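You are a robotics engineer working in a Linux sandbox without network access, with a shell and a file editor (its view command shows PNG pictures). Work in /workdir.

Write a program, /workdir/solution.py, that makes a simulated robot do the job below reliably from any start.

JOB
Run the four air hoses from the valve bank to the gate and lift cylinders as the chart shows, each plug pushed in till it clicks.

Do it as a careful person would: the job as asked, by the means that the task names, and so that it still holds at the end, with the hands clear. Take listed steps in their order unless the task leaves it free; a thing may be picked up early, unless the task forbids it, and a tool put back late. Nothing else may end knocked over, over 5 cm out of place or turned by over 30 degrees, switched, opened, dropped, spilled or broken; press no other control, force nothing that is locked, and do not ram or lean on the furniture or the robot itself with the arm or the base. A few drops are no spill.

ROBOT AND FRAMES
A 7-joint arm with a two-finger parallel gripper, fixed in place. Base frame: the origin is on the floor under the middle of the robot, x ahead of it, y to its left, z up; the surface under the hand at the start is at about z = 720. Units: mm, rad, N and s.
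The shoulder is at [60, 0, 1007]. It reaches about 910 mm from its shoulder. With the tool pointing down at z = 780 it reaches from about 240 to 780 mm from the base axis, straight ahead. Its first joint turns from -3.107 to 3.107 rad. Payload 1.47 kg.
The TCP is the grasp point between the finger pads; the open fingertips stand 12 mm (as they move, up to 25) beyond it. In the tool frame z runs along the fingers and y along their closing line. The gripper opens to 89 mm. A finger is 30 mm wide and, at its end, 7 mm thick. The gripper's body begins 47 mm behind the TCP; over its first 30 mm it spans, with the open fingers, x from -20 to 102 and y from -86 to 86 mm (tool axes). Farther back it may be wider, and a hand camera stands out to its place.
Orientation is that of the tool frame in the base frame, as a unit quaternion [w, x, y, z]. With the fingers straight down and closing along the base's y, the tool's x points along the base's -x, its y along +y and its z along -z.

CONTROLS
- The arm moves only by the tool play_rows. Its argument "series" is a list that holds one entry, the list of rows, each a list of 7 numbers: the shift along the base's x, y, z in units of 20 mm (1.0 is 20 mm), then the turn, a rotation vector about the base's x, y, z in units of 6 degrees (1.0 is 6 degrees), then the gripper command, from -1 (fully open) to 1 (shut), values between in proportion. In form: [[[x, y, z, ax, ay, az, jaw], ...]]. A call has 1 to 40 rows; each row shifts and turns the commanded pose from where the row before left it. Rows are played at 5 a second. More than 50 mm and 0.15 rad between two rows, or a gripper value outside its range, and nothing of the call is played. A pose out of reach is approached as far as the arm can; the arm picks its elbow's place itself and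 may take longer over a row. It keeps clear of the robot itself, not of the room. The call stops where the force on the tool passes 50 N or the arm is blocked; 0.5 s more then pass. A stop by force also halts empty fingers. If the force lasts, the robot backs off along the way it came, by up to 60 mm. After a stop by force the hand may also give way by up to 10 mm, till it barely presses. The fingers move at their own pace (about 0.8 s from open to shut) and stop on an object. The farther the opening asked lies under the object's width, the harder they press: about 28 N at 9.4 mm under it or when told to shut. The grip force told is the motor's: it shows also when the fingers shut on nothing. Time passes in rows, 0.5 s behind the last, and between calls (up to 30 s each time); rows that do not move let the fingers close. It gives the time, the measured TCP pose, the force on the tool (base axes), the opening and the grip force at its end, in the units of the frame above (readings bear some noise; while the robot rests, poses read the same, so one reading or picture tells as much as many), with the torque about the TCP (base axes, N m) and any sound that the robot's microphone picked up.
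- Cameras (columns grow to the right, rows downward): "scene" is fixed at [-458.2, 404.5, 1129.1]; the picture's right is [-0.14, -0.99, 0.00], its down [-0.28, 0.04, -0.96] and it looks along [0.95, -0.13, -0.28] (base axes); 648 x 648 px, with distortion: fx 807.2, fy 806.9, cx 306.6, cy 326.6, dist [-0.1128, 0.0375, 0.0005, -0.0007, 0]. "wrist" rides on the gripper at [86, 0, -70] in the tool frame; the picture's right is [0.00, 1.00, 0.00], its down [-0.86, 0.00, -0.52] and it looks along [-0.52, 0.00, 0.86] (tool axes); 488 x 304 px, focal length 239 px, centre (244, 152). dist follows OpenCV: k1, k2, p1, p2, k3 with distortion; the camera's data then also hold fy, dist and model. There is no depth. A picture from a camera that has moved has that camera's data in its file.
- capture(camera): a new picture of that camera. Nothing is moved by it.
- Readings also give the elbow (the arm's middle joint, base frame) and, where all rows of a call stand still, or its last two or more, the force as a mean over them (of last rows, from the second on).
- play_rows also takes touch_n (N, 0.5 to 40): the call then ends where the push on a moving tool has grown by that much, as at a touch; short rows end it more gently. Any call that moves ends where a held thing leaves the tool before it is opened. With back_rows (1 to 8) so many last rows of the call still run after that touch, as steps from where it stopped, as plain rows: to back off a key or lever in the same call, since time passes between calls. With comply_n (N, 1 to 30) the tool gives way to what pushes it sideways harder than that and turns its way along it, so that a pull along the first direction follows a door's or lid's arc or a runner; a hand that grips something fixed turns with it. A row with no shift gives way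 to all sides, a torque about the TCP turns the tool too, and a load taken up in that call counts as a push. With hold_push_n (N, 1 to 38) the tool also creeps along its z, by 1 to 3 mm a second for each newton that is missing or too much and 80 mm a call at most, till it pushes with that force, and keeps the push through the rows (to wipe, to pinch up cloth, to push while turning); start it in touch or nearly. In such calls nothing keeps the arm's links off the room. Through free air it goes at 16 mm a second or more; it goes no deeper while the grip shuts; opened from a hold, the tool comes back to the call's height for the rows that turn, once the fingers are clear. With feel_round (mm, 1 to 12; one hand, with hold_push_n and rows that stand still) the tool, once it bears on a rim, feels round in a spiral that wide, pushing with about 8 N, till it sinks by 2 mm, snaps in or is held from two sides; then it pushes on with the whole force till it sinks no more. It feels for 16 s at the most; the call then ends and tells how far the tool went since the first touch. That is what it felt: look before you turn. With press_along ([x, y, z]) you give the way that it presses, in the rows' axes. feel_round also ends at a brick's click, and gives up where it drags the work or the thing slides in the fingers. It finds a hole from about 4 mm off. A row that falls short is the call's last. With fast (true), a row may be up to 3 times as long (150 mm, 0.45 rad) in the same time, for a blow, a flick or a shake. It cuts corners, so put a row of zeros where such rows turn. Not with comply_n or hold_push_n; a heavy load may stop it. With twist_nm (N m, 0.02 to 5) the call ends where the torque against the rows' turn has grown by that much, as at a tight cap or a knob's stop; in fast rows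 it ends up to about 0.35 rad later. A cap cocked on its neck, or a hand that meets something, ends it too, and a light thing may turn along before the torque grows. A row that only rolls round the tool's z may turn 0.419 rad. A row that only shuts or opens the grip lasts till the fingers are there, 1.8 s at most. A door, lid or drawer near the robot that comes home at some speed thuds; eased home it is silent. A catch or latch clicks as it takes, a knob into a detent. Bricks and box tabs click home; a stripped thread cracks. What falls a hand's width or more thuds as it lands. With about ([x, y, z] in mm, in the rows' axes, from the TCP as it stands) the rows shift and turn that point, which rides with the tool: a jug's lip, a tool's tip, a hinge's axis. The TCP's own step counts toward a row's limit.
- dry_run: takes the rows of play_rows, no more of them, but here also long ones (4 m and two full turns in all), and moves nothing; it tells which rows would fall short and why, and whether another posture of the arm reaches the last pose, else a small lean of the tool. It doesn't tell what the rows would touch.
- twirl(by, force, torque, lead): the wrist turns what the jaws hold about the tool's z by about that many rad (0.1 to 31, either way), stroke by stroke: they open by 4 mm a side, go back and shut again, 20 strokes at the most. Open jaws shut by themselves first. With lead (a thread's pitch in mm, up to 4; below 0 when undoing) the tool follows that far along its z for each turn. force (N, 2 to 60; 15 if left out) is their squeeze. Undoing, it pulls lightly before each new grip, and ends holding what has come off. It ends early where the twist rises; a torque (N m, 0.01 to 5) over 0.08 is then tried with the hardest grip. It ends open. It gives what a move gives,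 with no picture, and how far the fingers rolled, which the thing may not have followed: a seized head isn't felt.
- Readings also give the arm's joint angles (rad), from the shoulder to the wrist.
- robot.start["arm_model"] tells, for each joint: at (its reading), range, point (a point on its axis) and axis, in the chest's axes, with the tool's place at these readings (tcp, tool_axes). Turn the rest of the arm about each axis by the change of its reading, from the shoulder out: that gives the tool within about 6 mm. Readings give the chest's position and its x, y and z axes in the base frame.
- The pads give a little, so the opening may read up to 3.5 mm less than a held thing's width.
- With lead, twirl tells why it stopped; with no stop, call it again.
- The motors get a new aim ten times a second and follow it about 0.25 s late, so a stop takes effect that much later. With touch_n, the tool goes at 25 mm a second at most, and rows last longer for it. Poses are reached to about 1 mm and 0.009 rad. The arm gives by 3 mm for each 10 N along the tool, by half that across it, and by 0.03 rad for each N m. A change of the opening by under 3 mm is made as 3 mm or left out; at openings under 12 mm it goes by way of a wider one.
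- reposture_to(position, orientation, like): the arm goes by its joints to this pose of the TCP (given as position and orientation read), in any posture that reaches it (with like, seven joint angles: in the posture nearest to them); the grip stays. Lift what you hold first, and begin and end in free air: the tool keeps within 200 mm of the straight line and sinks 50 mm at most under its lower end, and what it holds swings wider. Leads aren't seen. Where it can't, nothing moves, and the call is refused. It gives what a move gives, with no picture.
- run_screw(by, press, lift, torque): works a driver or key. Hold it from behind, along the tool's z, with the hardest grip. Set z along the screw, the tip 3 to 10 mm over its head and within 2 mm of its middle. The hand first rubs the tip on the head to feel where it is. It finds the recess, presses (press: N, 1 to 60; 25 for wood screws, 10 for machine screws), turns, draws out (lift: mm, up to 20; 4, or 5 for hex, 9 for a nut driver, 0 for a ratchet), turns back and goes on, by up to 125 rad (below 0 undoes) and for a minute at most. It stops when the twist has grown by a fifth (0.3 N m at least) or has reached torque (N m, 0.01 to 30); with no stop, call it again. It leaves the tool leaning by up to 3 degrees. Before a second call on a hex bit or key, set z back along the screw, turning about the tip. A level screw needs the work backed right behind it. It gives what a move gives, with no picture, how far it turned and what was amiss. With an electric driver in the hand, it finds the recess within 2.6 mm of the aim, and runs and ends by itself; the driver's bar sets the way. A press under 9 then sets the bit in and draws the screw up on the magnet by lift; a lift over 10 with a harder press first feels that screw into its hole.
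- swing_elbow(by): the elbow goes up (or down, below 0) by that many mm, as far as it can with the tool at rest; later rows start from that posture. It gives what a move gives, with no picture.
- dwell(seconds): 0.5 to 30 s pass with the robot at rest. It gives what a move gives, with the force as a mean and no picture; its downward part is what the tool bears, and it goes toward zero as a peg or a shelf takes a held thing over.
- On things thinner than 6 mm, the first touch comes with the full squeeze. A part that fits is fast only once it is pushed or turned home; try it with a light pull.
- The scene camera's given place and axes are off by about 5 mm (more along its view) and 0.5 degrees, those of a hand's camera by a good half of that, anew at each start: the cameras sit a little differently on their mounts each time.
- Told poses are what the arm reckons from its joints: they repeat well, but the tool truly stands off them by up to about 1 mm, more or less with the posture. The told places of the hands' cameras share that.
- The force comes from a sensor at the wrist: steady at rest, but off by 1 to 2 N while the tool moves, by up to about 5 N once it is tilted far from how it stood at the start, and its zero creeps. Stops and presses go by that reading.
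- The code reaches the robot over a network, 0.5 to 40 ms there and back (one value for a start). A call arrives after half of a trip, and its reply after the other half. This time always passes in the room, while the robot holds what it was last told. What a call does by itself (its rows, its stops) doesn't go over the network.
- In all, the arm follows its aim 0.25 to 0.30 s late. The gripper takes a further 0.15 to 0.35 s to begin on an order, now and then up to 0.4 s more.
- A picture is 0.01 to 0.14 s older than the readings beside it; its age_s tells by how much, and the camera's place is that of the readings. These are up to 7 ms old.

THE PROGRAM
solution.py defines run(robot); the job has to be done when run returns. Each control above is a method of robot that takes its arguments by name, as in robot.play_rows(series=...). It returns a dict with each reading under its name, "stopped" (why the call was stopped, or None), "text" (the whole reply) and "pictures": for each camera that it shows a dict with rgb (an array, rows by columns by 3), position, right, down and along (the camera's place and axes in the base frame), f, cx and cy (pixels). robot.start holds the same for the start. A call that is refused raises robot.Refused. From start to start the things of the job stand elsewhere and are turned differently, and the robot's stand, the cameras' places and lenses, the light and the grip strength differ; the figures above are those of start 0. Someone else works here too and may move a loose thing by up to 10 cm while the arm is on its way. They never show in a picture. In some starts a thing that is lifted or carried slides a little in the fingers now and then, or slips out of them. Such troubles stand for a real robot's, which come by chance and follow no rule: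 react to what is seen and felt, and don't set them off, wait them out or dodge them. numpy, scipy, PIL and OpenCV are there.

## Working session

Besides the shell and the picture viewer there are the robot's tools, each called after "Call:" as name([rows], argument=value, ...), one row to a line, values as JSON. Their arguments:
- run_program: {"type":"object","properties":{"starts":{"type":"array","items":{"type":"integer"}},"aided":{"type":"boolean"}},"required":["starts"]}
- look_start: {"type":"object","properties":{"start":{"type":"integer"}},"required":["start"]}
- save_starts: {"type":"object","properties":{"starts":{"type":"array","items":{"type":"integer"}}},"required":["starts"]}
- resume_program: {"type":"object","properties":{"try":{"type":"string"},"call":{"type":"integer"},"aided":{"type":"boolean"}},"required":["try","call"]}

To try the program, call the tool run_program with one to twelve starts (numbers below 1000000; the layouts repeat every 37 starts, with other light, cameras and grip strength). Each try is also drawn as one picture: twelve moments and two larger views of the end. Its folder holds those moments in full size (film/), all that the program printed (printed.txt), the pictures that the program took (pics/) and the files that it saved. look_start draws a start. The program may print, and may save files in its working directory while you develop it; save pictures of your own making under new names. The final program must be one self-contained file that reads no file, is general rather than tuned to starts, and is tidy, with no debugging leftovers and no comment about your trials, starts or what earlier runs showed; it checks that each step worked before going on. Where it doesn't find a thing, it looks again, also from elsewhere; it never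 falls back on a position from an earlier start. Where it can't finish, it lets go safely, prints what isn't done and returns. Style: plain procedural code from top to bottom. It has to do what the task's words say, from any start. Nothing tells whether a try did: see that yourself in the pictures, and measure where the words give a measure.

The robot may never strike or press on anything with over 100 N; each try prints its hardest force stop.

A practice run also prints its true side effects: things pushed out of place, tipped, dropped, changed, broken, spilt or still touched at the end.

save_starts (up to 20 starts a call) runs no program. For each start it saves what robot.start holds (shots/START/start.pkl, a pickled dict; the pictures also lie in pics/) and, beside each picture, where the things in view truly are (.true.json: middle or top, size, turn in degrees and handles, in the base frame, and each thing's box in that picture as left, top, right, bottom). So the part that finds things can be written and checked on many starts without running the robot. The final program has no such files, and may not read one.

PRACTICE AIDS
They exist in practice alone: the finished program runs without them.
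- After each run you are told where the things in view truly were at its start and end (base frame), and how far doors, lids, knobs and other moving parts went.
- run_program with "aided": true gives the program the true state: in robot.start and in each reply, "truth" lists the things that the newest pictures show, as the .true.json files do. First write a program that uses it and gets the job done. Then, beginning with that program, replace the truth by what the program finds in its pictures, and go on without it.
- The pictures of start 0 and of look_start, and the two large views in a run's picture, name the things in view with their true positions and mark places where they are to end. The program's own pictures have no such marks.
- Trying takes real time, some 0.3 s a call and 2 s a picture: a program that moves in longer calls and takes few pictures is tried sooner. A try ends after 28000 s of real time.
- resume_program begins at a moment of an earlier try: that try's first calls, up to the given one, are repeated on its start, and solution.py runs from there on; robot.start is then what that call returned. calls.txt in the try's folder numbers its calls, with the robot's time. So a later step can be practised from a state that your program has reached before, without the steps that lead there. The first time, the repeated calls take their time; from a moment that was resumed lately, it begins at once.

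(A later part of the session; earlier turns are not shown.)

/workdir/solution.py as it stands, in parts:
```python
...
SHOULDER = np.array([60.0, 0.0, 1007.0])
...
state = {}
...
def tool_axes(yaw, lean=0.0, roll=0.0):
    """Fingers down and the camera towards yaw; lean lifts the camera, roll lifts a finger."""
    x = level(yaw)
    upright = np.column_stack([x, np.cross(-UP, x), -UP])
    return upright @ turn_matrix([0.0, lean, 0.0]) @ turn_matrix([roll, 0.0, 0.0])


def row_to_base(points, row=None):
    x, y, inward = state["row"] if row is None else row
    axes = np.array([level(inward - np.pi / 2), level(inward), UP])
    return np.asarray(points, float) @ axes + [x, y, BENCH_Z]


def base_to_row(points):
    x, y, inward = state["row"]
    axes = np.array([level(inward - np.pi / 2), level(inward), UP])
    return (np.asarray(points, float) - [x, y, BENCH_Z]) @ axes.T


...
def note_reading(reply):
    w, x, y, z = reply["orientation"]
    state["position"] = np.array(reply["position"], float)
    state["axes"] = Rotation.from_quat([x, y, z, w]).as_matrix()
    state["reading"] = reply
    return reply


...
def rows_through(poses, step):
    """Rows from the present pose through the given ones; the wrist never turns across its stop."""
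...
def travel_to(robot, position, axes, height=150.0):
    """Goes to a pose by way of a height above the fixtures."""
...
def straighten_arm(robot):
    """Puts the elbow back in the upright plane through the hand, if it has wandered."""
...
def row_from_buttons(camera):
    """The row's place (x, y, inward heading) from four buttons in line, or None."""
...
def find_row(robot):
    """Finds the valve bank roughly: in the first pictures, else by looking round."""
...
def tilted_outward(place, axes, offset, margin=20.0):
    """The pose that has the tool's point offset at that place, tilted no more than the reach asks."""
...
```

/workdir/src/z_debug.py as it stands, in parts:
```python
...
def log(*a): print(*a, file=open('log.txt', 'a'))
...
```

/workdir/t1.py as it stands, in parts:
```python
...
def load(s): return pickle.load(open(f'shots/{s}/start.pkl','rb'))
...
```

```bash
cd /workdir && cat src/e_grasp.py
```

```text
# ---------------------------------------------------------------- picking things up

def hand_outline(opening):
    """Points on the outside of the fingers, the gripper and its camera, in the tool frame."""
    points = [(x, y, -56.0) for x in range(35, 110, 10) for y in (-18, 0, 18)]
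    for z in np.arange(FINGERTIP, -80, -3.75):
        wide = opening / 2 + np.interp(-z, [-18, -17, 12, 22, 32, 42], [7, 13.5, 13.5, 23, 35, 51])
        deep = np.interp(-z, [40, 47, 55], [15, 22, 32])
        points += [(x * deep, y * wide, z) for x in (-1, 0, 1) for y in (-1, -0.5, 0, 0.5, 1)]
    return np.array(points)


def fixture_distance(points):
    """How far each point is from the nearest fixture."""
    u, n, z = base_to_row(points).T[..., None]
    left, right, front, back, top = BODIES.T
    gaps = np.maximum([np.maximum(left - u, u - right), np.maximum(front - n, n - back), z - top], 0)
    return np.linalg.norm(gaps, axis=0).min(-1)


def hand_clearance(position, axes):
    return fixture_distance(position + hand_outline(PICK_OPENING) @ axes.T).min()


def count_under_fingers(points, position, yaw, inner):
    """How many of the points lie where the fingers come down, or between them beyond inner."""
    x, y, _ = np.abs((points - position) @ tool_axes(yaw)).T
    return int(np.sum((x < 16.5) & (y > inner) & (y < PICK_OPENING / 2 + 8.5)))


def feasible_yaw(position, yaw):
    return bearing(position) - np.clip(wrap(bearing(position) - yaw), -2.98, 2.98)


def plan_grasp(plug, clutter):
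    """The best way to take the plug, or None. It is firm if the pads reach well past the plug's middle."""
    centre, pitch = plug["centre"], np.arcsin(plug["axis"][2])
    yaw = feasible_yaw(centre, heading(plug["axis"]))
    lean = np.clip(pitch, -0.35, 0.35)
    rolls = np.radians([0, 4, -4, 7, -7, 11, -11, 14, -14, 17, -17])
    for roll, shift in itertools.product(rolls, (0.0, -4.0, 4.0, -12.0, 12.0)):
        axes = tool_axes(yaw, lean, roll)
        corner = (PICK_OPENING / 2 + 7) * abs(axes[2, 1]) + 15 * abs(axes[2, 0])
        depth = min(7.0, (centre[2] - BENCH_Z - 0.7 - corner) / -axes[2, 2])
        position = centre + axes @ [shift - 2.0, 0.0, depth - FINGERTIP]
        tips = position + FINGERTIP * axes[:, 2]
        if depth < 1.8 or reach_margin(position, axes) < 4 or hand_clearance(position, axes) < 2.0:
            continue
        if count_under_fingers(clutter, tips, yaw, PLUG_RADIUS + 3) <= 2:
            return dict(position=position, axes=axes, firm=depth > 4.8 and abs(shift) < 5 and abs(pitch - lean) < 0.05)
    return None


def all_points(points_by_colour, plugs=()):
    """The hoses' points together with points on the metal noses of the plugs."""
    noses = [plug["centre"] + x * plug["axis"] + y * np.cross(UP, plug["axis"])
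             for plug in plugs for x in range(10, 33, 3) for y in ((-7, 0, 7) if x < 19 else (-3, 3))]
    return np.vstack([*points_by_colour.values(), np.reshape(noses, (-1, 3))])


def look_closely(robot, plug):
    """Measures a plug from aside and from above; returns it with the clutter round it."""
    centre = plug["centre"]
    yaw = feasible_yaw(centre, heading(plug["axis"]))
    side = level(yaw + np.pi / 2)
    side *= np.sign(side @ (SHOULDER - centre)) * (1 if np.hypot(*(centre - SHOULDER)[:2]) > 380 else -1)
    cameras = []
    for tilt, height in ((0.42, 150.0), (0.0, 125.0)):
        axes = turn_matrix(tilt * np.cross(UP, side)) @ tool_axes(yaw)
        travel_to(robot, *within_reach(centre - height * axes[:, 2], axes), height=130.0)
        cameras.append(take_picture(robot))
    near = [other for other in plugs_in_picture(cameras[-1], plug["colour"])
            if np.linalg.norm(other["centre"] - centre) < 45]
    if not near:
        raise Trouble(f"the {plug['colour']} plug is not where it was seen")
    plug = min(near, key=lambda other: np.linalg.norm(other["centre"] - centre))
    plug = fit_plug(cameras, highest_match(cameras, plug), [8, 8, 8, 0.3, 0.2])
    log("close", plug["colour"], base_to_row(plug["centre"]), np.degrees([heading(plug["axis"]) - state["row"][2] + np.pi / 2, np.arcsin(plug["axis"][2])]), round(plug["match"], 2))  # DEBUG
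    if plug["centre"][2] < BENCH_Z + PLUG_RADIUS + 1.8:
        flat = dict(plug, centre=np.array([*plug["centre"][:2], BENCH_Z + PLUG_RADIUS]), axis=level(heading(plug["axis"])))
        plug = fit_plug(cameras, flat, [8, 8, 1e-3, 0.3, 1e-5])
    if plug["match"] < 0.6:
        raise Trouble(f"the {plug['colour']} plug is not seen well")
    return plug, clutter_round(cameras[-1], plug)


def highest_match(cameras, plug):
    """The plug, moved along the last camera's sight to the height at which the first agrees."""
    pixel = project(cameras[-1], plug["centre"])
    places = np.vstack([pixels_at_height(cameras[-1], pixel, BENCH_Z + z) for z in np.arange(PLUG_RADIUS, 70, 2)])
    patch = bench_grid(np.zeros(3), 6.0, 3.0).reshape(-1, 3)
    shares = sample(colour_share(cameras[0], plug["colour"]), project(cameras[0], places[:, None] + patch)).mean(1)
    return dict(plug, centre=places[np.argmax(shares > 0.9 * shares.max() - 1e-6)])


def clutter_round(camera, plug):
    """Points of hoses and other plugs round this plug."""
    points = hose_points([camera], plug["centre"], 60.0, 1.5)
    own = points[plug["colour"]]
    points[plug["colour"]] = own[cylinder_cover(camera, project(camera, own), plug["centre"], plug["axis"], (-13, 13), (11, 11)) < 0.5]
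    others = [other for colour in CHART for other in plugs_in_picture(camera, colour)
              if np.linalg.norm(other["centre"] - plug["centre"]) > 12 and other["colour"] != plug["colour"]]
    return all_points(points, others)


def lower_to(robot, position, axes):
    """Goes the last bit to a pose slowly; stops at a touch. Returns how much of the way is left."""
    play(robot, rows_through([(position, axes)], 3.0), touch_n=5)
    return np.linalg.norm(state["position"] - position)


def close_fingers(robot):
    state["jaw"] = 1.0
    return play(robot, [make_row()] * 4)["width"]


def holds_plug():
    return abs(state["reading"]["width"] - 2 * PLUG_RADIUS) < 1.2


def take_plug(robot, plug, grasp):
    """Comes down on the plug, makes sure that it still lies there, and grips it."""
    position, axes = grasp["position"], grasp["axes"]
    set_opening(robot, PICK_OPENING)
    move_to(robot, position - 70 * axes[:, 2], axes)
    settle_at(robot, position - 26 * axes[:, 2], axes, 0.7)
    camera = take_picture(robot)
    now = fit_plug([camera], plug, [4, 4, 1e-3, 0.15, 1e-5])
    shift = now["centre"] - plug["centre"]
    log("hover", shift @ axes, np.degrees(heading(now["axis"]) - heading(plug["axis"])).round(1), round(now["match"], 2))  # DEBUG
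    if now["match"] < 0.6 or np.linalg.norm(shift) > 4:
        raise Trouble(f"the {plug['colour']} plug has moved")
    left = lower_to(robot, position + shift, axes)
    if left > 4.5:
        raise Trouble(f"something is in the way of the {plug['colour']} plug")
    state["held"] = plug["colour"]
    close_fingers(robot)
    grip = (now["centre"] - state["position"]) @ state["axes"]
    state["grip"] = np.array([grip[0], 0.0, grip[2]])
    state["grip pitch"] = np.arcsin(-now["axis"] @ state["axes"][:, 2])
    log("grip", round(left, 1), grip, state["reading"]["width"], state["reading"]["wrist_force"])  # DEBUG
    if not holds_plug():
        raise Trouble(f"the grip on the {plug['colour']} plug is not clean")
    return grasp["firm"] and FINGERTIP - grip[2] > 4.0


def plug_in_hand(robot):
    """The held plug's centre in the tool frame and its pitch, as the hand camera sees them."""
    camera = take_picture(robot)
    flip = np.array([1.0, -1.0, -1.0])
    for name in ("right", "down", "along"):
        camera[name] = camera[name] @ state["axes"] * flip
    camera["position"] = (camera["position"] - state["position"]) @ state["axes"] * flip
    pitch = state["grip pitch"]
    expected = dict(colour=state["held"], centre=state["grip"] * flip, axis=np.array([np.cos(pitch), 0, np.sin(pitch)]))
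    plug = fit_plug([camera], expected, [4, 2, 4, 0.01, 0.1])
    log("in hand", plug["centre"] * flip, np.degrees(np.arcsin(plug["axis"][2])).round(1), round(plug["match"], 2), truth_in_hand())  # DEBUG
    return plug["centre"] * flip, np.arcsin(plug["axis"][2]), plug["match"]


def let_go(robot):
    """Opens the fingers a little and draws them up clear of the fixtures."""
    if state["jaw"] > jaw_command(PICK_OPENING):
        set_opening(robot, PICK_OPENING + 2)
    state["held"] = None
    low = BENCH_Z + 150.0 - state["position"][2]
    if low > 0:
        play(robot, rows_through([(state["position"] - 25 * state["axes"][:, 2], state["axes"])], 13.0))
        play(robot, rows_through([(state["position"] + UP * max(low - 25, 1), state["axes"])], 30.0))
    set_opening(robot, FULL_OPENING)
```

```bash
cd /workdir && cat src/f_carry.py src/g_main.py src/z_debug.py build.sh res.py pan.py
```

```text
# ---------------------------------------------------------------- carrying and plugging in

def tilted_outward(place, axes, offset, margin=20.0):
    """The pose that has the tool's point offset at that place, tilted no more than the reach asks."""
    hinge = np.cross(level(bearing(place)), UP)
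    poses = [turn_matrix(hinge * tilt) @ axes for tilt in np.arange(0, 1.45, 0.02)]
    poses = [(place - tilted @ offset, tilted) for tilted in poses]
    margins = np.minimum([reach_margin(*pose) for pose in poses], margin)
    return poses[np.argmax(margins)]


def carry_through(robot, poses, step=26.0):
    move_through(robot, poses, step)
    if state["reading"]["width"] < 2.5:
        raise Trouble(f"the {state['held']} hose slipped out")


def raise_elbow(robot):
    if abs(state["reading"]["joint angles"][2]) > 0.3:
        try:
            note_reading(robot.swing_elbow(by=200))
        except robot.Refused:
            pass
    log("   elbow", base_to_row(state["position"]).round(), np.round(state["reading"]["joint angles"], 1), state["reading"]["time"])  # DEBUG


def glide(robot, stations):
    """Takes the held plug through stations (u, n, z, heading in the row frame), easing in and out."""
    stations = np.array(stations, float)
    marks = np.append(0, np.cumsum(np.linalg.norm(np.diff(stations, axis=0) * [1, 1, 1, 200], axis=1)))
    count = int(np.clip(marks[-1] / 18, 6, 38))
    poses = []
    for mark in marks[-1] * (0.5 - 0.5 * np.cos(np.linspace(0, np.pi, count + 1)[1:])):
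        *place, angle = (np.interp(mark, marks, values) for values in stations.T)
        poses.append(tilted_outward(row_to_base(place), tool_axes(state["row"][2] - np.pi / 2 + angle), state["grip"]))
    log("   before", np.round(state["reading"]["joint angles"], 1))  # DEBUG
    carry_through(robot, poses, 45.0)
    log("   after ", np.round(state["reading"]["joint angles"], 1))  # DEBUG
    raise_elbow(robot)


def held_station():
    """The held plug's place and heading in the row frame."""
    centre = state["position"] + state["axes"] @ state["grip"]
    outward = bearing(centre)
    yaw = outward - wrap(outward - yaw_and_tilt(state["axes"])[0])
    return np.append(base_to_row(centre), wrap(outward - state["row"][2]) + np.pi / 2 + yaw - outward)


def hoist_to_front(robot, port):
    """Lifts the whole hose over the fixtures and lays it down in front of them, up to the port."""
    carry_through(robot, [(state["position"] - 22 * state["axes"][:, 2], state["axes"]),
                          (state["position"] - 22 * state["axes"][:, 2] + 60 * UP, state["axes"])])
    u, n, _, angle = start = held_station()
    lane = 125.0 if n > 25 else -70.0
    top = HOSE_LENGTH + 100.0
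    far = max(PORT_U[port] - 470.0, -530.0) + 70.0
    lifted = [min(u, -170.0), lane, top, angle]
    glide(robot, [start, [u, lane, 250.0, angle], lifted])
    glide(robot, [lifted, [far, -45.0, top, 0.0]])
    glide(robot, [[far, -45.0, top, 0.0], [far, -45.0, HOSE_LENGTH, 0.0], [far + 110.0, -45.0, HOSE_LENGTH - 150.0, 0.0],
                  [PORT_U[port] - 20.0, -48.0, 115.0, 0.0]])


def plugging_pose(port, gap):
    """The tool pose that holds the plug straight before the port, its tip at that gap."""
    inward = state["row"][2]
    centre = state["ports"][port] - (PLUG_NOSE + gap) * level(inward)
    seated = seated_centre(port)
    for roll in sorted(np.radians(np.arange(-24, 25, 2)), key=abs):
        axes = turn_matrix(roll * level(inward)) @ tool_axes(inward, -state["grip pitch"])
        if reach_margin(seated - axes @ state["grip"], axes) > 18:
            break
    return centre - axes @ state["grip"], axes


def carry_to_port(robot, port):
    position, axes = plugging_pose(port, 8.0)
    height = BENCH_Z + (110.0 if base_to_row(state["position"])[1] < -25 else 150.0)
    poses = [(np.array([*position[:2], height]), axes)]
    if state["position"][2] < height - 10:
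        towards = unit((position - state["position"]) * [1, 1, 0])
        poses[:0] = [(state["position"] - 22 * state["axes"][:, 2], state["axes"]),
                     (np.array([*state["position"][:2], height]) + 12 * towards, state["axes"])]
    carry_through(robot, poses)


def plug_depth(port):
    """How far the held plug is from sitting home in the port."""
    centre = state["position"] + state["axes"] @ state["grip"]
    return (seated_centre(port) - centre) @ level(state["row"][2])


def push_home(robot, port):
    """Pushes the held plug into the port till it clicks, feeling for the hole on the way."""
    inward = level(state["row"][2])
    along = [float(v) for v in inward]
    for attempt in range(3):
        settle_at(robot, *plugging_pose(port, 4.0))
        position = state["position"]
        steps = [([make_row(inward)] * 24, dict(touch_n=4)),
                 ([make_row()] * 10, dict(hold_push_n=27, feel_round=5 + 2 * attempt, press_along=along)),
                 ([make_row()] * 10, dict(hold_push_n=32 + 3 * attempt, press_along=along))]
        for rows, options in steps:
            reply = play(robot, rows, **options)
            log("push", port, round(plug_depth(port), 1), (state["position"] - position) @ state["axes"], np.array(reply["wrist_force"]) @ state["axes"], reply.get("heard"), reply["width"])  # DEBUG
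            if "snap" in str(reply.get("heard")):
                return
            if not holds_plug():
                raise Trouble(f"the {state['held']} plug slipped out at {port}")
            if "feel_round" in options and plug_depth(port) > 10:
                break
        move_to(robot, position, step=5.0)
    raise Trouble(f"the {state['held']} plug did not click into {port}")


def free_spot(near, yaw, clutter, within=130.0):
    """A place on the bench near the given one where a plug can be taken again with ease."""
    spots = bench_grid([*near[:2], BENCH_Z + PLUG_RADIUS], 500.0, 10.0).reshape(-1, 3)
    u, n, _ = base_to_row(spots).T
    behind = base_to_row(near)[1] > 25
    radius = np.hypot(*(spots - SHOULDER)[:, :2].T)
    allowed = (n > 125) & (n < 175) if behind else (n > -165) & (n < -80)
    spots = spots[allowed & (np.abs(u) < 520) & (radius > 240) & (radius < 700)]
    tree = cKDTree(np.vstack([clutter[:, :2], [[1e4, 1e4]]]))
    room = np.min([tree.query((spots + x * level(yaw))[:, :2])[0] for x in (-20, 0, 25)], axis=0)
    distance = np.linalg.norm(spots - near, axis=1)
    return spots[np.argmax(np.minimum(room, 38) - 0.08 * distance - 0.3 * np.maximum(distance - within, 0))]


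def other_hoses(colour):
    return all_points({name: points for name, points in state["hoses"].items() if name != colour})


def put_down(robot):
    """Lays the held plug on a free spot and lets go."""
    centre = state["position"] + state["axes"] @ state["grip"]
    yaw = yaw_and_tilt(state["axes"])[0]
    spot = free_spot(centre, yaw, other_hoses(state["held"]))
    axes = tool_axes(feasible_yaw(spot, yaw))
    position = spot - axes @ state["grip"]
    low = fixture_distance(np.linspace(centre, spot, 20) * [1, 1, 0] + (BENCH_Z + 20) * UP).min() > 15
    height = max(BENCH_Z + (50.0 if low and centre[2] < BENCH_Z + 30 else 150.0), position[2] + 20)
    log("put down", base_to_row(spot), height - BENCH_Z)  # DEBUG
    carry_through(robot, [(np.array([*state["position"][:2], height]), state["axes"]),
                          (np.array([*position[:2], height]), axes), (position + 14 * UP, axes)])
    lower_to(robot, position + UP, axes)
    let_go(robot)


# ---------------------------------------------------------------- the job

def look_over(robot, n, lean):
    """Three pictures from above, along the row."""
    places = [-300.0, 0.0, 300.0]
    cameras = []
    for u in places[::-1] if base_to_row(state["position"])[0] > 0 else places:
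        axes = tool_axes(state["row"][2], lean)
        travel_to(robot, *within_reach(row_to_base([u, n, 400.0]) - axes @ CAMERA_IN_TOOL, axes))
        straighten_arm(robot)
        cameras.append(take_picture(robot))
    return cameras


def list_tasks(plugs):
    """For each plug that lies loose: (cost, plug, its port, whether the hose has to be hoisted)."""
    tasks = []
    for plug in plugs:
        colour = plug["colour"]
        ports = open_ports(colour)
        u, n, _ = base_to_row(plug["centre"])
        mates = [base_to_row(other["centre"]) for other in plugs if other["colour"] == colour and other is not plug]
        if len(ports) == 1:
            cost, port, hoist = 20.0, ports[0], False
        elif mates and max(n, mates[0][1]) < 62:
            rightmost = u > mates[0][0]
            cost, port, hoist = (0.0 if rightmost else 35.0), ports[int(rightmost)], False
        else:
            cost, port, hoist = 100.0 + n / 20, ports[1], True
        grasp = plan_grasp(plug, all_points({"others": other_hoses(colour)}, [other for other in plugs if other is not plug]))
        cost += u / 100 + (40 if grasp is None else 0 if grasp["firm"] else 8) + 25 * state["failures"].get((colour, u > 0), 0)
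        tasks.append((cost, plug, port, hoist))
    return sorted(tasks, key=lambda task: task[0])


def next_task(robot):
    """Looks over the bench, first in front of the fixtures and then behind them, and chooses a plug."""
    cameras = []
    for n, lean in ((-30.0, 0.35), (130.0, 0.45)):
        cameras += look_over(robot, n, lean)
        if "bench tint" not in state:
            learn_bench_tint(cameras)
        state["hoses"] = hose_points(cameras, row_to_base([0, 0, 0]), 700.0, 3.0)
        tasks = list_tasks(loose_plugs(cameras))
        log("tasks", [(round(c), p["colour"], base_to_row(p["centre"])[:2].round().tolist(), port, h) for c, p, port, h in tasks])  # DEBUG
        if tasks and tasks[0][0] < 90:
            break
    if not tasks:
        raise Trouble("no loose plug was found")
    return tasks[0][1:]


def connect(robot, plug, port, hoist):
    """Takes the plug and puts it into the port, or at least lays it where it is easier to take."""
    plug, clutter = look_closely(robot, plug)
    grasp = plan_grasp(plug, clutter)
    if grasp is None:
        raise Trouble("no grasp")
    log("grasp", np.degrees(yaw_and_tilt(grasp["axes"])[1]), grasp["firm"])  # DEBUG
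    if not take_plug(robot, plug, grasp):
        put_down(robot)
        return
    plug_in_hand(robot)
    if hoist:
        hoist_to_front(robot, port)
    carry_to_port(robot, port)
    plug_in_hand(robot)
    push_home(robot, port)
    state["done"].add(port)
    let_go(robot)


def run(robot):
    state.clear()
    state.update(jaw=-1.0, mount=np.zeros(6), done=set(), failures={}, held=None)
    note_reading(robot.start)
    survey_fixtures(robot)
    for _ in range(13):
        if len(state["done"]) == len(PORT_U):
            break
        key = None
        try:
            plug, port, hoist = next_task(robot)
            key = plug["colour"], base_to_row(plug["centre"])[0] > 0
            log("=== task", plug["colour"], port, hoist, state["reading"]["time"], state["calls"])  # DEBUG
            connect(robot, plug, port, hoist)
        except Trouble as trouble:
            log("TROUBLE", trouble, state["reading"]["time"], state["calls"], state["reading"]["stopped"], base_to_row(state["position"]), np.round(state["reading"]["joint angles"], 2))  # DEBUG
            state["failures"][key] = state["failures"].get(key, 0) + 1
            if state["held"] and holds_plug():
                put_down(robot)
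            let_go(robot)
    look_over(robot, -30.0, 0.35)
    print("done", sorted(state["done"]))


# DEBUG-BEGIN
import pickle
np.set_printoptions(precision=1, suppress=True, linewidth=250)
def log(*a): print(*a, file=open('log.txt', 'a'))
_last = {}
def truth_in_hand():
    out = []
    for t in _last.get('truth') or []:
        if t['name'] == state['held'] + ' hose plug':
            p = (np.array(t['centre']) - state['position']) @ state['axes']
            if np.linalg.norm(p) < 60: out.append(((p - [7, 0, 0]).round(1).tolist(), t.get('tilt')))
    return out
_run = run
def run(robot):
    class Spy:
        Refused = robot.Refused
        start = robot.start
        def __getattr__(self, name):
            def call(**k):
                r = getattr(robot, name)(**k)
                state['calls'] = state.get('calls', 0) + 1
                if 'truth' in r: _last['truth'] = r['truth']
                if r.get('heard'): log('   heard', r['heard'], state['calls'])
                if name == 'capture':
                    pickle.dump({k: v for k, v in state.items() if k not in ('reading', 'hoses')}, open(f"state{state['calls']:03d}.pkl", 'wb'))
                return r
            return call
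    _run(Spy())
# DEBUG-END
#!/bin/bash
cd /workdir && cat src/[a-y]_*.py src/z_debug.py > solution.py && python3 -m pyflakes solution.py 2>/dev/null; python3 -c "compile(open('solution.py').read(),'s','exec')"
# res.py run call bodyfile : solution.py that restores the state saved at that capture call and runs body(robot)
import sys,pickle,glob,base64
run,call,body=sys.argv[1],int(sys.argv[2]),sys.argv[3]
f=[f for f in sorted(glob.glob(f'{run}/state*.pkl')) if int(f[-7:-4])<=call][-1]
st=pickle.load(open(f,'rb'));st['calls']=call
src=''.join(open(g).read() for g in sorted(glob.glob('src/[a-y]_*.py')))
src+=f'''

def run(robot):
    import base64,pickle
    state.clear();state.update(pickle.loads(base64.b64decode({base64.b64encode(pickle.dumps(st))!r})))
    state.setdefault("hoses",{{c:np.zeros((0,3)) for c in CHART}})
    note_reading(robot.dwell(seconds=.5))
'''+''.join('    '+l for l in open(body))+open('src/z_debug.py').read()
open('solution.py','w').write(src);compile(src,'s','exec');print(f)
# pan.py out cols run... : top-down mosaics of each front survey in a run
exec(open('dev.py').read())
from lib0 import loadpic
def load_run(run):
    pics=sorted(glob.glob(f'{run}/pics/*_wrist.png'))[1:]
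    sts=sorted(glob.glob(f'{run}/state*.pkl'))
    last=pickle.load(open(sts[-1],'rb'))
    out=[]
    for p,s in zip(pics,sts):
        c=remounted(loadpic(p),last['mount']);c['name']=p[-13:-10];c['st']=pickle.load(open(s,'rb'));out.append(c)
    state.clear();state.update(last)
    return out
def mosaic(cams,res=2.5):
    n,u=np.mgrid[300:-330:-res,-620:620:res]
    P=row_to_base(np.stack([u,n,0*u+4],-1));best=np.full(u.shape,1e9);im=np.zeros(u.shape+(3,),np.uint8)
    for c in cams:
        px=project(c,P);d=np.hypot(*(P-c['position'])[...,:2].transpose(2,0,1))+1e9*~in_clear_view(px,1)
        w=cv2.remap(c['rgb'][:,:,::-1].copy(),px[...,0].astype('f4'),px[...,1].astype('f4'),cv2.INTER_LINEAR)
        m=d<best;im[m]=w[m];best=np.minimum(best,d)
    cv2.putText(im,cams[0]['name'],(4,14),0,.5,(0,0,255),1)
    return im
if __name__=='__main__':
    ims=[]
    for run in sys.argv[3:]:
        run,*lim=run.split(':');cams=load_run(run);groups=[];prev=-9
        for i,c in enumerate(cams):
            if i>=6 and abs(c['position'][2]-1120)<6:
                if i==prev+1 and not(len(groups[-1])%3==0 and base_to_row(c['position'])[1]<30 and c['st']['failures']!=groups[-1][-1]['st']['failures']) and len(groups[-1])<6: groups[-1].append(c)
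                else: groups.append([c])
                prev=i
        if lim: groups=groups[int(lim[0]):int(lim[1])]
        for g in groups:
            im=mosaic(g);cv2.putText(im,run.split('start')[1],(60,14),0,.5,(0,255,255),1);ims.append(im)
    cols=int(sys.argv[2]);ims+=[ims[0]*0]*(-len(ims)%cols)
    cv2.imwrite(sys.argv[1],np.vstack([np.hstack(ims[i:i+cols]) for i in range(0,len(ims),cols)]))
```

```bash
cd /workdir && cat dev.py lib0.py m.py z.py b2.txt; ls runs; ls runs/014_start2 runs/014_start2/film; python3 -c "
import pickle,numpy as np
r=pickle.load(open('rows.pkl','rb'))
for k,v in (r.items() if isinstance(r,dict) else enumerate(r)): print(k,np.round(v,2))
"; cat shots/13/pics/*scene*.true.json | head -80
```

```text
import pickle,glob,json,sys,os
def log(*a): pass
for f in sorted(glob.glob('src/[a-y]_*.py')): exec(compile(open(f).read(),f,'exec'))
np.set_printoptions(precision=2,suppress=True,linewidth=200)
def truth(s):
    T={}
    for c in('scene','wrist'):
        for t in json.load(open(f'shots/{s%37}/pics/000_{c}.true.json'))['things']: T[(t['name'],tuple(t['centre']))]=t
    out=[]
    for (n,c),t in T.items():
        if n.endswith('plug'):
            h=[v for k,v in T.items() if k[0]==n.split()[0]+' air hose']
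            c=np.array(c);cs=np.array(h[0]['corners']);e=cs[np.linalg.norm(cs-c,axis=1).argmin()]
            d=unit(c-e);out.append((n.split()[0],c-7*d,d))
    return out
import numpy as np, cv2, pickle
from scipy.spatial.transform import Rotation as Rot
np.set_printoptions(precision=2,suppress=True,linewidth=200)
def rays(cam,uv):
    uv=np.asarray(uv,float).reshape(-1,2)
    if 'dist' in cam:
        K=np.array([[cam['f'],0,cam['cx']],[0,cam['fy'],cam['cy']],[0,0,1]])
        n=cv2.undistortPoints(uv[:,None],K,np.array(cam['dist']))[:,0]
    else: n=(uv-[cam['cx'],cam['cy']])/cam['f']
    d=n[:,:1]*cam['right']+n[:,1:]*cam['down']+cam['along']
    return d/np.linalg.norm(d,axis=1)[:,None]
def tri(obs):
    A=np.zeros((3,3));b=np.zeros(3)
    for cam,uv in obs:
        d=rays(cam,uv)[0];M=np.eye(3)-np.outer(d,d);A+=M;b+=M@cam['position']
    return np.linalg.solve(A,b)
def dots(rgb):
    h=cv2.cvtColor(rgb,cv2.COLOR_RGB2HSV)
    m=((h[...,0]>4)&(h[...,0]<17)&(h[...,1]>120)&(h[...,2]>70)).astype(np.uint8)
    n,l,st,c=cv2.connectedComponentsWithStats(m)
    return [(c[i],st[i,4]) for i in range(1,n)]
import json
def loadpic(f):
    c=json.load(open(f[:-4]+'.json'));c={k:(np.array(v) if isinstance(v,list) else v) for k,v in c.items()}
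    c['rgb']=cv2.imread(f)[:,:,::-1].copy();return c
def proj(cam,P):
    d=np.asarray(P,float)-cam['position']
    x=d@cam['right'];y=d@cam['down'];z=d@cam['along'];x=x/z;y=y/z
    if 'dist' in cam:
        k1,k2,p1,p2,k3=cam['dist'];r=x*x+y*y;g=1+k1*r+k2*r*r+k3*r**3
        x,y=x*g+2*p1*x*y+p2*(r+2*x*x),y*g+p1*(r+2*y*y)+2*p2*x*y
    return np.stack([x*cam['f']+cam['cx'],y*cam.get('fy',cam['f'])+cam['cy']],-1)
def rect(cam,O,a,b,ra,rb,res):
    A,B=np.meshgrid(np.arange(ra[0],ra[1]+1e-6,res),np.arange(rb[0],rb[1]+1e-6,res))
    uv=proj(cam,O+A[...,None]*a+B[...,None]*b).astype(np.float32)
    return cv2.remap(cam['rgb'],uv[...,0],uv[...,1],cv2.INTER_CUBIC)
import sys,cv2,numpy as np,glob
# m.py out cols scale files...
out,cols,sc=sys.argv[1],int(sys.argv[2]),float(sys.argv[3])
ims=[]
for f in sys.argv[4:]:
    im=cv2.imread(f);im=cv2.resize(im,None,fx=sc,fy=sc,interpolation=cv2.INTER_CUBIC if sc>1 else cv2.INTER_AREA)
    cv2.putText(im,f.split('/')[-1][:-4],(4,16),0,.5,(0,0,255),1);ims.append(im)
h=max(i.shape[0] for i in ims);w=max(i.shape[1] for i in ims)
rows=-(-len(ims)//cols);M=np.zeros((rows*h,cols*w,3),np.uint8)
for k,i in enumerate(ims): M[k//cols*h:k//cols*h+i.shape[0],k%cols*w:k%cols*w+i.shape[1]]=i
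cv2.imwrite(out,M,[1,93])
import sys,cv2,numpy as np
# z.py out scale cols (file x0 y0 x1 y1)...
out,sc,cols=sys.argv[1],int(sys.argv[2]),int(sys.argv[3]);a=sys.argv[4:];ims=[]
for k in range(0,len(a),5):
    x0,y0,x1,y1=map(int,a[k+1:k+5])
    im=cv2.resize(cv2.imread(a[k])[y0:y1,x0:x1],None,fx=sc,fy=sc,interpolation=cv2.INTER_CUBIC)
    for x in range(-(-x0//20)*20,x1,20): cv2.putText(im,str(x),(int((x-x0+.5)*sc),12),0,.4,(0,0,255),1);cv2.line(im,(int((x-x0+.5)*sc),0),(int((x-x0+.5)*sc),18),(0,0,255))
    for y in range(-(-y0//20)*20,y1,20): cv2.putText(im,str(y),(0,int((y-y0+.5)*sc)-2),0,.4,(0,0,255),1);cv2.line(im,(0,int((y-y0+.5)*sc)),(18,int((y-y0+.5)*sc)),(0,0,255))
    ims.append(im)
h=max(i.shape[0] for i in ims);w=max(i.shape[1] for i in ims)
rows=-(-len(ims)//cols);M=np.zeros((rows*h,cols*w,3),np.uint8)
for k,i in enumerate(ims): M[k//cols*h:k//cols*h+i.shape[0],k%cols*w:k%cols*w+i.shape[1]]=i
cv2.imwrite(out,M,[1,93])

def run(robot):
    state.clear();state.update(jaw=-1.0,mount=np.zeros(6),grip=np.array([2,0,17.5]),held='x');note_reading(robot.start)
    rows={0: [484.7757707267032, 220.91679689747122, 0.7853981633974483]}
    state['row']=np.array(min(rows.values(),key=lambda r:0))
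    c=[row_from_buttons(c) for c in robot.start['pictures'].values()];c=[r for r in c if r is not None]
    if c: state['row']=c[0]
    else: find_row(robot)
    log('shoulder',base_to_row(SHOULDER))
    for u,n,port in((-200,110,'valve 1'),(-320,190,'valve 3')):
        try:
            travel_to(robot,*tilted_outward(row_to_base([u,n,130]),tool_axes(state['row'][2]+np.pi/2),state['grip']));straighten_arm(robot)
            hoist_to_front(robot,port)
        except Trouble as e: log('TROUBLE',e,base_to_row(state['position']),state['reading']['joint angles'],state['reading']['text'][:400])
002_start1
004_start0
005_start0
006_start0
007_start0
008_start25
008_start5
009_start13
009_start14
009_start17
009_start2
009_start20
009_start26
009_start3
009_start34
009_start8
009_start9
010_start0
011_start0
012_start0
013_start13
013_start2
013_start5
013_start7
014_start13
014_start2
014_start5
014_start7
015_start7
016_start13
016_start19
016_start2
016_start25
runs/014_start2:
calls.txt
film
film.png
log.txt
pics
printed.txt
solution.py
state002.pkl
state004.pkl
state006.pkl
state008.pkl
state010.pkl
state013.pkl
state015.pkl
state018.pkl
state020.pkl
state022.pkl
state024.pkl
state028.pkl
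state031.pkl
state033.pkl
state046.pkl
state048.pkl
state051.pkl
state053.pkl
state055.pkl
state062.pkl
state065.pkl
state067.pkl
state081.pkl
state083.pkl
state086.pkl
state088.pkl
state090.pkl
state095.pkl
state098.pkl
state100.pkl
state113.pkl
state115.pkl
state117.pkl
state119.pkl
state121.pkl
state127.pkl
state130.pkl
state132.pkl
state145.pkl
state148.pkl
state150.pkl
state152.pkl
state154.pkl
state156.pkl
state158.pkl
state160.pkl
state165.pkl
state168.pkl
state172.pkl
state204.pkl
state206.pkl
state209.pkl
state211.pkl
state213.pkl
state216.pkl
state218.pkl
state220.pkl
state224.pkl
state235.pkl
state238.pkl
state240.pkl
state242.pkl
state244.pkl
state246.pkl
state248.pkl
state250.pkl
state254.pkl
state257.pkl
state261.pkl
state274.pkl
state276.pkl
state279.pkl
state281.pkl
state283.pkl
state287.pkl
state290.pkl
state292.pkl
state305.pkl
state308.pkl
state310.pkl
state312.pkl
state314.pkl
state316.pkl
state319.pkl
state322.pkl
state324.pkl
state326.pkl
state328.pkl
state330.pkl
state333.pkl
state336.pkl
state338.pkl
state340.pkl
state342.pkl
state344.pkl
state347.pkl
state350.pkl
state352.pkl
state354.pkl
state356.pkl
state358.pkl
state361.pkl
state364.pkl
state366.pkl
state368.pkl
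state370.pkl
state372.pkl
state375.pkl
state378.pkl
state380.pkl

runs/014_start2/film:
00_0s.png
01_26s.png
02_51s.png
03_83s.png
04_107s.png
05_140s.png
06_182s.png
07_234s.png
08_301s.png
09_393s.png
10_483s.png
11_568s.png
0 [484.78 220.92   0.79]
1 [562.06 143.64   0.79]
2 [517.2  188.49   0.79]
3 [556.46 149.23   0.79]
4 [523.81 252.59   0.79]
5 [487.35 218.35   0.79]
6 [ 400.   -236.92    0.  ]
7 [519.78 185.92   0.79]
8 [521.   184.7    0.79]
9 [486.18 219.51   0.79]
10 [287.13 453.     1.57]
11 [ 449.   -191.73    0.  ]
12 [486.33 219.36   0.79]
13 [239.43 503.     1.57]
14 [564.42 141.27   0.79]
15 [558.49 217.92   0.79]
16 [526.37 250.03   0.79]
17 [ 449.   -192.44    0.  ]
18 [ 400.   -140.03    0.  ]
19 [130.9  453.     1.57]
20 [558.89 146.8    0.79]
21 [488.27 288.13   0.79]
22 [592.19 184.22   0.79]
23 [296.34 453.     1.57]
24 [559.24 217.17   0.79]
25 [ 400.   -340.95    0.  ]
26 [555.05 150.64   0.79]
27 [522.26 183.43   0.79]
28 [234.29 453.     1.57]
29 [232.54 503.     1.57]
30 [489.65 216.04   0.79]
31 [483.29 222.41   0.79]
32 [ 400.   -139.74    0.  ]
33 [522.51 183.18   0.79]
34 [ 449.   -342.27    0.  ]
35 [190.7  453.     1.57]
36 [ 449.   -285.74    0.  ]
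{"time_s": 0.0, "things": [{"name": "red air hose", "centre": [273.0, 603.0, 724.0], "corners": [[38.0, 604.0, 728.0], [38.0, 604.0, 728.0], [508.0, 603.0, 728.0], [508.0, 603.0, 728.0]], "top_z": 728.0, "box": [131, 240, 283, 416]}, {"name": "red hose plug", "centre": [15.0, 604.0, 728.0], "size": [16.0, 16.0, 50.0], "yaw": -127.0, "tilt": 90, "foot_top_z": [720.0, 736.0], "box": [107, 413, 133, 442]}, {"name": "red hose plug", "centre": [531.0, 603.0, 728.0], "size": [16.0, 16.0, 50.0], "yaw": -115.0, "tilt": 90, "foot_top_z": [720.0, 736.0], "box": [280, 226, 295, 243]}, {"name": "blue air hose", "centre": [254.0, 328.0, 724.0], "corners": [[19.0, 332.0, 728.0], [19.0, 332.0, 728.0], [489.0, 324.0, 728.0], [489.0, 324.0, 728.0]], "top_z": 728.0, "box": [299, 307, 409, 497]}, {"name": "blue hose plug", "centre": [-4.0, 332.0, 728.0], "size": [16.0, 16.0, 50.0], "yaw": 116.0, "tilt": 90, "foot_top_z": [720.0, 736.0], "box": [281, 495, 304, 530]}, {"name": "blue hose plug", "centre": [512.0, 324.0, 728.0], "size": [16.0, 16.0, 50.0], "yaw": -102.0, "tilt": 90, "foot_top_z": [720.0, 736.0]}, {"name": "yellow air hose", "centre": [316.0, 665.0, 724.0], "corners": [[81.0, 659.0, 728.0], [81.0, 659.0, 728.0], [551.0, 671.0, 728.0], [551.0, 671.0, 728.0]], "top_z": 728.0, "box": [116, 219, 261, 383]}, {"name": "yellow hose plug", "centre": [58.0, 659.0, 728.0], "size": [16.0, 16.0, 50.0], "yaw": -106.0, "tilt": 90, "foot_top_z": [720.0, 736.0], "box": [95, 380, 119, 407]}, {"name": "yellow hose plug", "centre": [574.0, 671.0, 728.0], "size": [16.0, 16.0, 50.0], "yaw": -161.0, "tilt": 90, "foot_top_z": [720.0, 736.0], "box": [258, 207, 273, 222]}, {"name": "green air hose", "centre": [170.0, 423.0, 724.0], "corners": [[-64.0, 416.0, 728.0], [-64.0, 416.0, 728.0], [405.0, 430.0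, 728.0], [405.0, 430.0, 728.0]], "top_z": 728.0, "box": [206, 297, 349, 525]}, {"name": "green hose plug", "centre": [-87.0, 415.0, 728.0], "size": [16.0, 16.0, 50.0], "yaw": -174.0, "tilt": 90, "foot_top_z": [720.0, 736.0], "box": [185, 521, 212, 560]}, {"name": "green hose plug", "centre": [428.0, 431.0, 728.0], "size": [16.0, 16.0, 50.0], "yaw": -108.0, "tilt": 90, "foot_top_z": [720.0, 736.0], "box": [344, 280, 359, 301]}]}
```

View /workdir/start0/pics/000_scene.png

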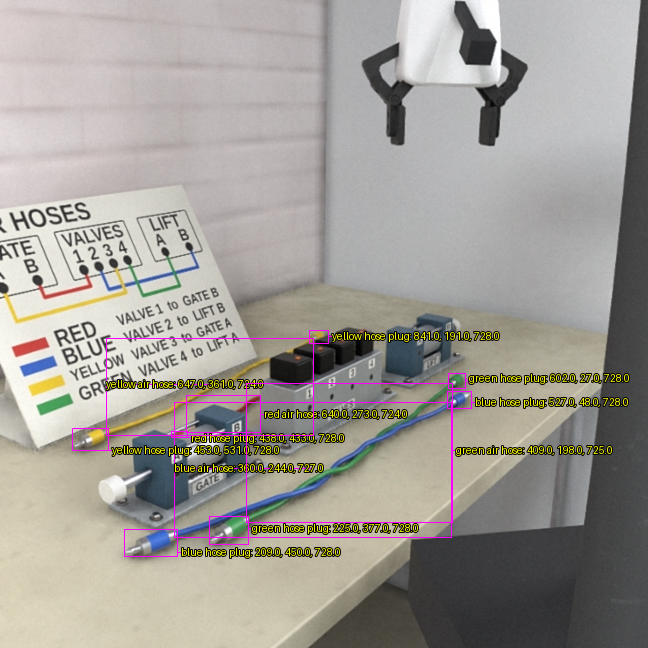

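```bash
cd /workdir && python3 m.py v/a.png 3 0.6 runs/016_start19/film/0[2468]_*.png runs/016_start13/film/0[48]_*.png && cat runs/016_start19/log.txt | cut -c1-400 | head -40; python3 - <<'E'
import pickle,numpy as np
s=pickle.load(open('shots/19/start.pkl','rb'))
print(s.keys()); print(s['arm_model'])
for k in range(0,37,3):
    s=pickle.load(open(f'shots/{k}/start.pkl','rb'))
    print(k,np.round(s['pictures']['scene']['position']),np.round(s['pictures']['scene']['along'],2), s['position'])
E
```

```text
shoulder [ -72.1 -454.8  287. ]
   before [ 1.5  0.4  0.4  1.6 -0.2  1.2 -1.2]
   after  [ 1.4  0.1  0.5  1.  -0.1  1.3 -1.3]
   elbow [-196.  116.  616.] [ 1.4  0.1  0.5  1.  -0.1  1.3 -1.3] 10.4
   before [ 1.4  0.1  0.5  1.  -0.1  1.3 -1.3]
TROUBLE the hand fell 166 mm short (out of reach) [-315.    36.8  615.8] [1.22, 0.785, 2.168, 0.967, -1.36, 1.922, 0.794] time: 16.8
position: [-184.2, 491.0, 1335.8]
orientation: [-0.247, 0.638, 0.723, 0.1]
wrist_force: [-0.2, 0.2, 0.1]
moment: [-0.02, -0.04, -0.02]
width: 88.7
grip_force: 0.1
joint angles: [1.22, 0.785, 2.168, 0.967, -1.36, 1.922, 0.794]
elbow: [83.1, 189.9, 1234.9]
out of reach, approached as far as the arm can: row 19 (row 19: the arm would meet the robot's body; short by 6.0 mm and 0.052 rad)
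jo
   before [ 1.5  1.3  1.7  0.7 -1.5  1.8 -0.9]
   after  [ 1.2  0.9  2.1  0.9 -1.5  1.7 -0.7]
   elbow [-313.  114.  616.] [ 1.4  0.2  0.7  1.  -0.2  1.2 -1.1] 29.2
   before [ 1.4  0.2  0.7  1.  -0.2  1.2 -1.1]
TROUBLE the hand fell 110 mm short (out of reach) [-335.8   51.8  614.8] [1.208, 0.77, 2.086, 0.995, -1.311, 1.794, 0.525] time: 36.1
position: [-205.0, 505.9, 1334.8]
orientation: [-0.258, 0.526, 0.798, 0.144]
wrist_force: [-0.1, 0.0, 0.3]
moment: [-0.01, -0.03, -0.03]
width: 88.7
grip_force: 0.2
joint angles: [1.208, 0.77, 2.086, 0.995, -1.311, 1.794, 0.525]
elbow: [82.9, 188.8, 1235.0]
joints allow a turn about the tool's z of: [0.0, -3.491]
chest position: [0.1, -0.1, 1007.1]
chest axes: [[1.0, 0.0, 0.0], [0.0, 1.
dict_keys(['stopped', 'text', 'time', 'position', 'orientation', 'wrist_force', 'moment', 'width', 'grip_force', 'joint angles', 'elbow', 'chest position', 'chest axes', 'pictures', 'arm_model'])
{'at': [1.09991, -0.31172, 0.0075, 2.09527, 0.00349, 1.35595, -2.03296], 'range': [[-3.05433, 3.05433], [-2.02458, 2.05949], [-3.05433, 3.05433], [-0.05236, 3.15905], [-3.05433, 3.05433], [-1.65806, 3.10669], [-3.05433, 3.05433]], 'point': [[60.0, 0.0, 0.0], [60.0, 0.0, 0.0], [19.2, -80.1, 278.9], [41.5, -35.4, 295.0], [198.6, 278.7, 298.4], [198.6, 278.7, 298.4], [232.7, 346.8, 201.6]], 'axis': [[0.0, 0.0, 1.0], [-0.8911, 0.4537, 0.0], [-0.1392, -0.2733, 0.9518], [-0.8943, 0.4474, -0.0023], [0.4377, 0.874, -0.2111], [-0.894, 0.448, 0.0011], [0.0, 0.0024, -1.0]], 'slides': [False, False, False, False, False, False, False], 'tcp': [232.7, 347.2, 51.8], 'tool_axes': [[-1.0, 0.0024, 0.0], [0.0024, 1.0, 0.0024], [0.0, 0.0024, -1.0]]}
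0 [-458.  404. 1129.] [ 0.95 -0.13 -0.28] [364.7, 142.3, 1089.4]
3 [ 446.  -20. 1823.] [ 0.08  0.12 -0.99] [471.6, 250.8, 1019.4]
6 [-148.  338. 1484.] [ 0.57 -0.49 -0.66] [440.4, -27.2, 1038.5]
9 [ 264.  204. 1793.] [ 0.18  0.04 -0.98] [308.0, 263.7, 1013.2]
12 [ 110.   88. 2180.] [ 0.26  0.07 -0.96] [466.8, 84.6, 1036.1]
15 [-201.  572. 1378.] [ 0.79 -0.3  -0.54] [368.6, -133.6, 1102.6]
18 [  14.  632. 1386.] [ 0.35 -0.71 -0.61] [443.4, -94.0, 1072.0]
21 [ 229.   71. 1799.] [ 0.22  0.17 -0.96] [376.1, -17.4, 1077.2]
24 [ 495.  -23. 1798.] [ 0.05  0.23 -0.97] [396.8, 357.3, 1052.9]
27 [ 417.  -61. 1854.] [ 0.07  0.21 -0.98] [236.2, 284.2, 1088.3]
30 [-431.  422. 1093.] [ 0.95 -0.15 -0.26] [339.9, 125.3, 1109.7]
33 [ 447.   15. 1810.] [ 0.05  0.14 -0.99] [440.2, 45.7, 1106.7]
36 [ 162. -406. 1808.] [ 0.26  0.13 -0.96] [404.4, -58.3, 1077.3]
```

View /workdir/runs/016_start19/film.png

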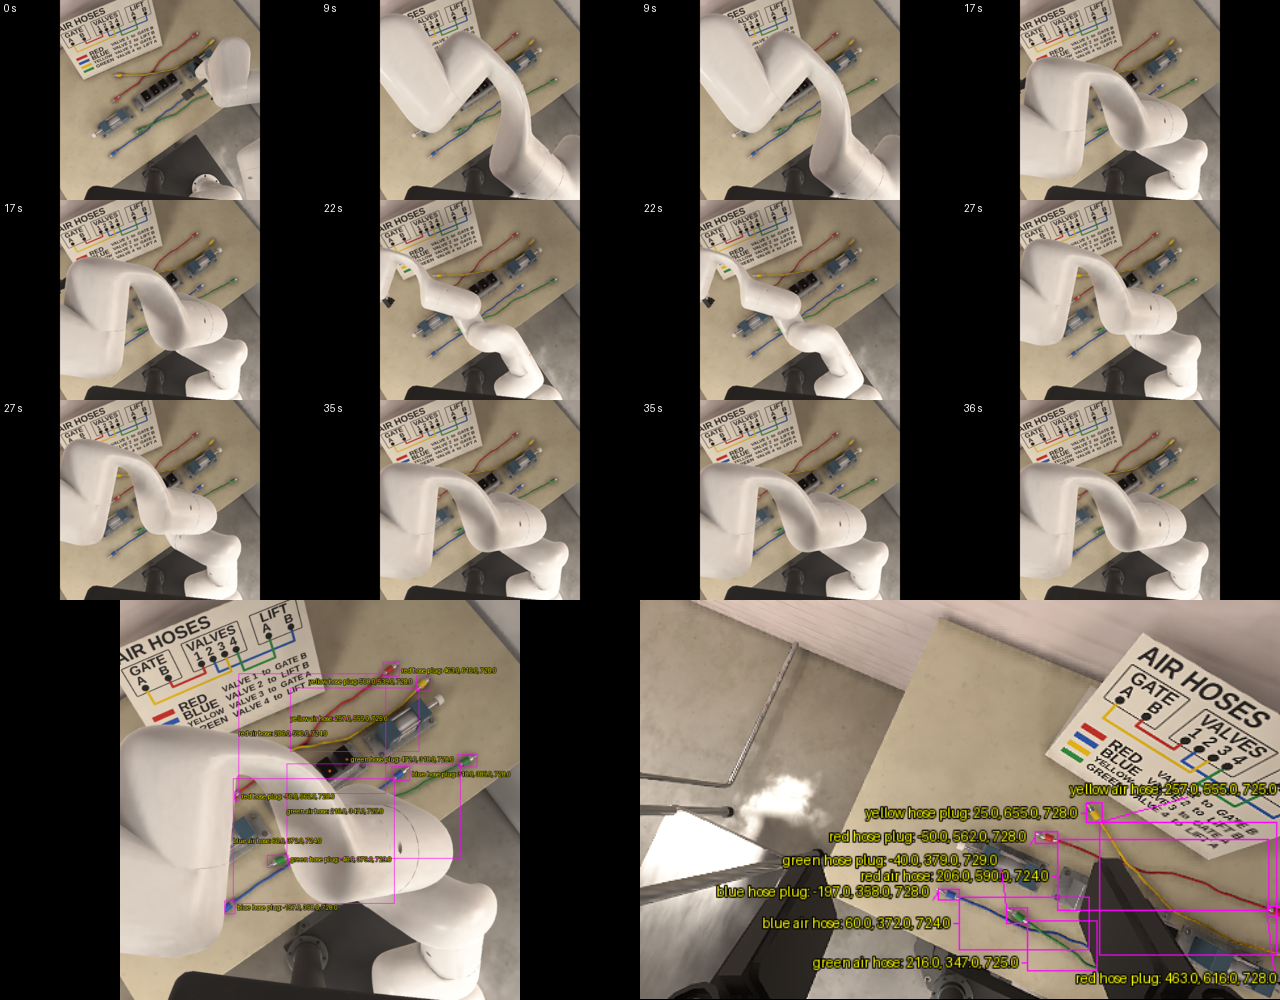

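```bash
cd /workdir && cat > b3.txt <<'E'

def run(robot):
    state.clear();state.update(jaw=-1.0,mount=np.zeros(6),grip=np.array([2,0,17.5]),held='x');note_reading(robot.start)
    c=[row_from_buttons(c) for c in robot.start['pictures'].values()];c=[r for r in c if r is not None]
    if c: state['row']=c[0]
    else: find_row(robot)
    log('shoulder',base_to_row(SHOULDER))
    first=True
    for n in (-45,-150):
      for z in (30,150,300,450,600):
        for ang in (0,np.pi/2,np.pi):
            ax=tool_axes(state['row'][2]-np.pi/2+ang)
            try:
                travel_to(robot,*tilted_outward(row_to_base([-100,n-40,max(z,170)]),ax,state['grip']));straighten_arm(robot)
            except Trouble as e:
                log('T',n,z,ang,e);continue
            us=np.arange(-100,-600,-14)
            poses=[tilted_outward(row_to_base([u,n,z]),ax,state['grip']) for u in us]
            rows=rows_through(poses,400)
            r=robot.dry_run(series=[rows[:40]])
            if first: log({k:v for k,v in r.items()});first=False
            log(n,z,round(ang,1),len(rows),r['text'][:230].replace('\n',' | '))
E
cat src/[a-y]_*.py b3.txt src/z_debug.py > solution.py
```

```text
(no output)
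```

Call:
run_program(starts=[19])

```text
start 19: the program ran to its end; ended at 136 s after 70 calls; force stops 0; side effects: none; picture: runs/017_start19/film.png
truly, at the start (base frame, mm): red air hose middle [206.0, 590.0, 724.0]; red hose plug middle [-50.0, 562.0, 728.0], turned 151.0 degrees; red hose plug middle [463.0, 616.0, 728.0], turned -149.0 degrees; blue air hose middle [60.0, 372.0, 724.0]; blue hose plug middle [-197.0, 358.0, 728.0], turned 106.0 degrees; blue hose plug middle [318.0, 385.0, 728.0], turned -95.0 degrees; yellow air hose middle [257.0, 555.0, 725.0]; yellow hose plug middle [25.0, 655.0, 728.0], turned -120.0 degrees; yellow hose plug middle [508.0, 539.0, 728.0], turned 102.0 degrees; green air hose middle [216.0, 347.0, 725.0]; green hose plug middle [-40.0, 379.0, 729.0], turned 4.0 degrees; green hose plug middle [472.0, 318.0, 728.0], turned -101.0 degrees
truly, at the end (base frame, mm): red air hose middle [206.0, 590.0, 724.0]; red hose plug middle [-50.0, 562.0, 728.0], turned 151.0 degrees; red hose plug middle [463.0, 616.0, 728.0], turned -149.0 degrees; blue air hose middle [60.0, 372.0, 724.0]; blue hose plug middle [-197.0, 358.0, 728.0], turned 106.0 degrees; blue hose plug middle [318.0, 385.0, 728.0], turned -95.0 degrees; yellow air hose middle [257.0, 555.0, 725.0]; yellow hose plug middle [25.0, 655.0, 728.0], turned -120.0 degrees; yellow hose plug middle [508.0, 539.0, 728.0], turned 102.0 degrees; green air hose middle [216.0, 347.0, 725.0]; green hose plug middle [-40.0, 379.0, 729.0], turned 4.0 degrees; green hose plug middle [472.0, 318.0, 728.0], turned -101.0 degrees
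```

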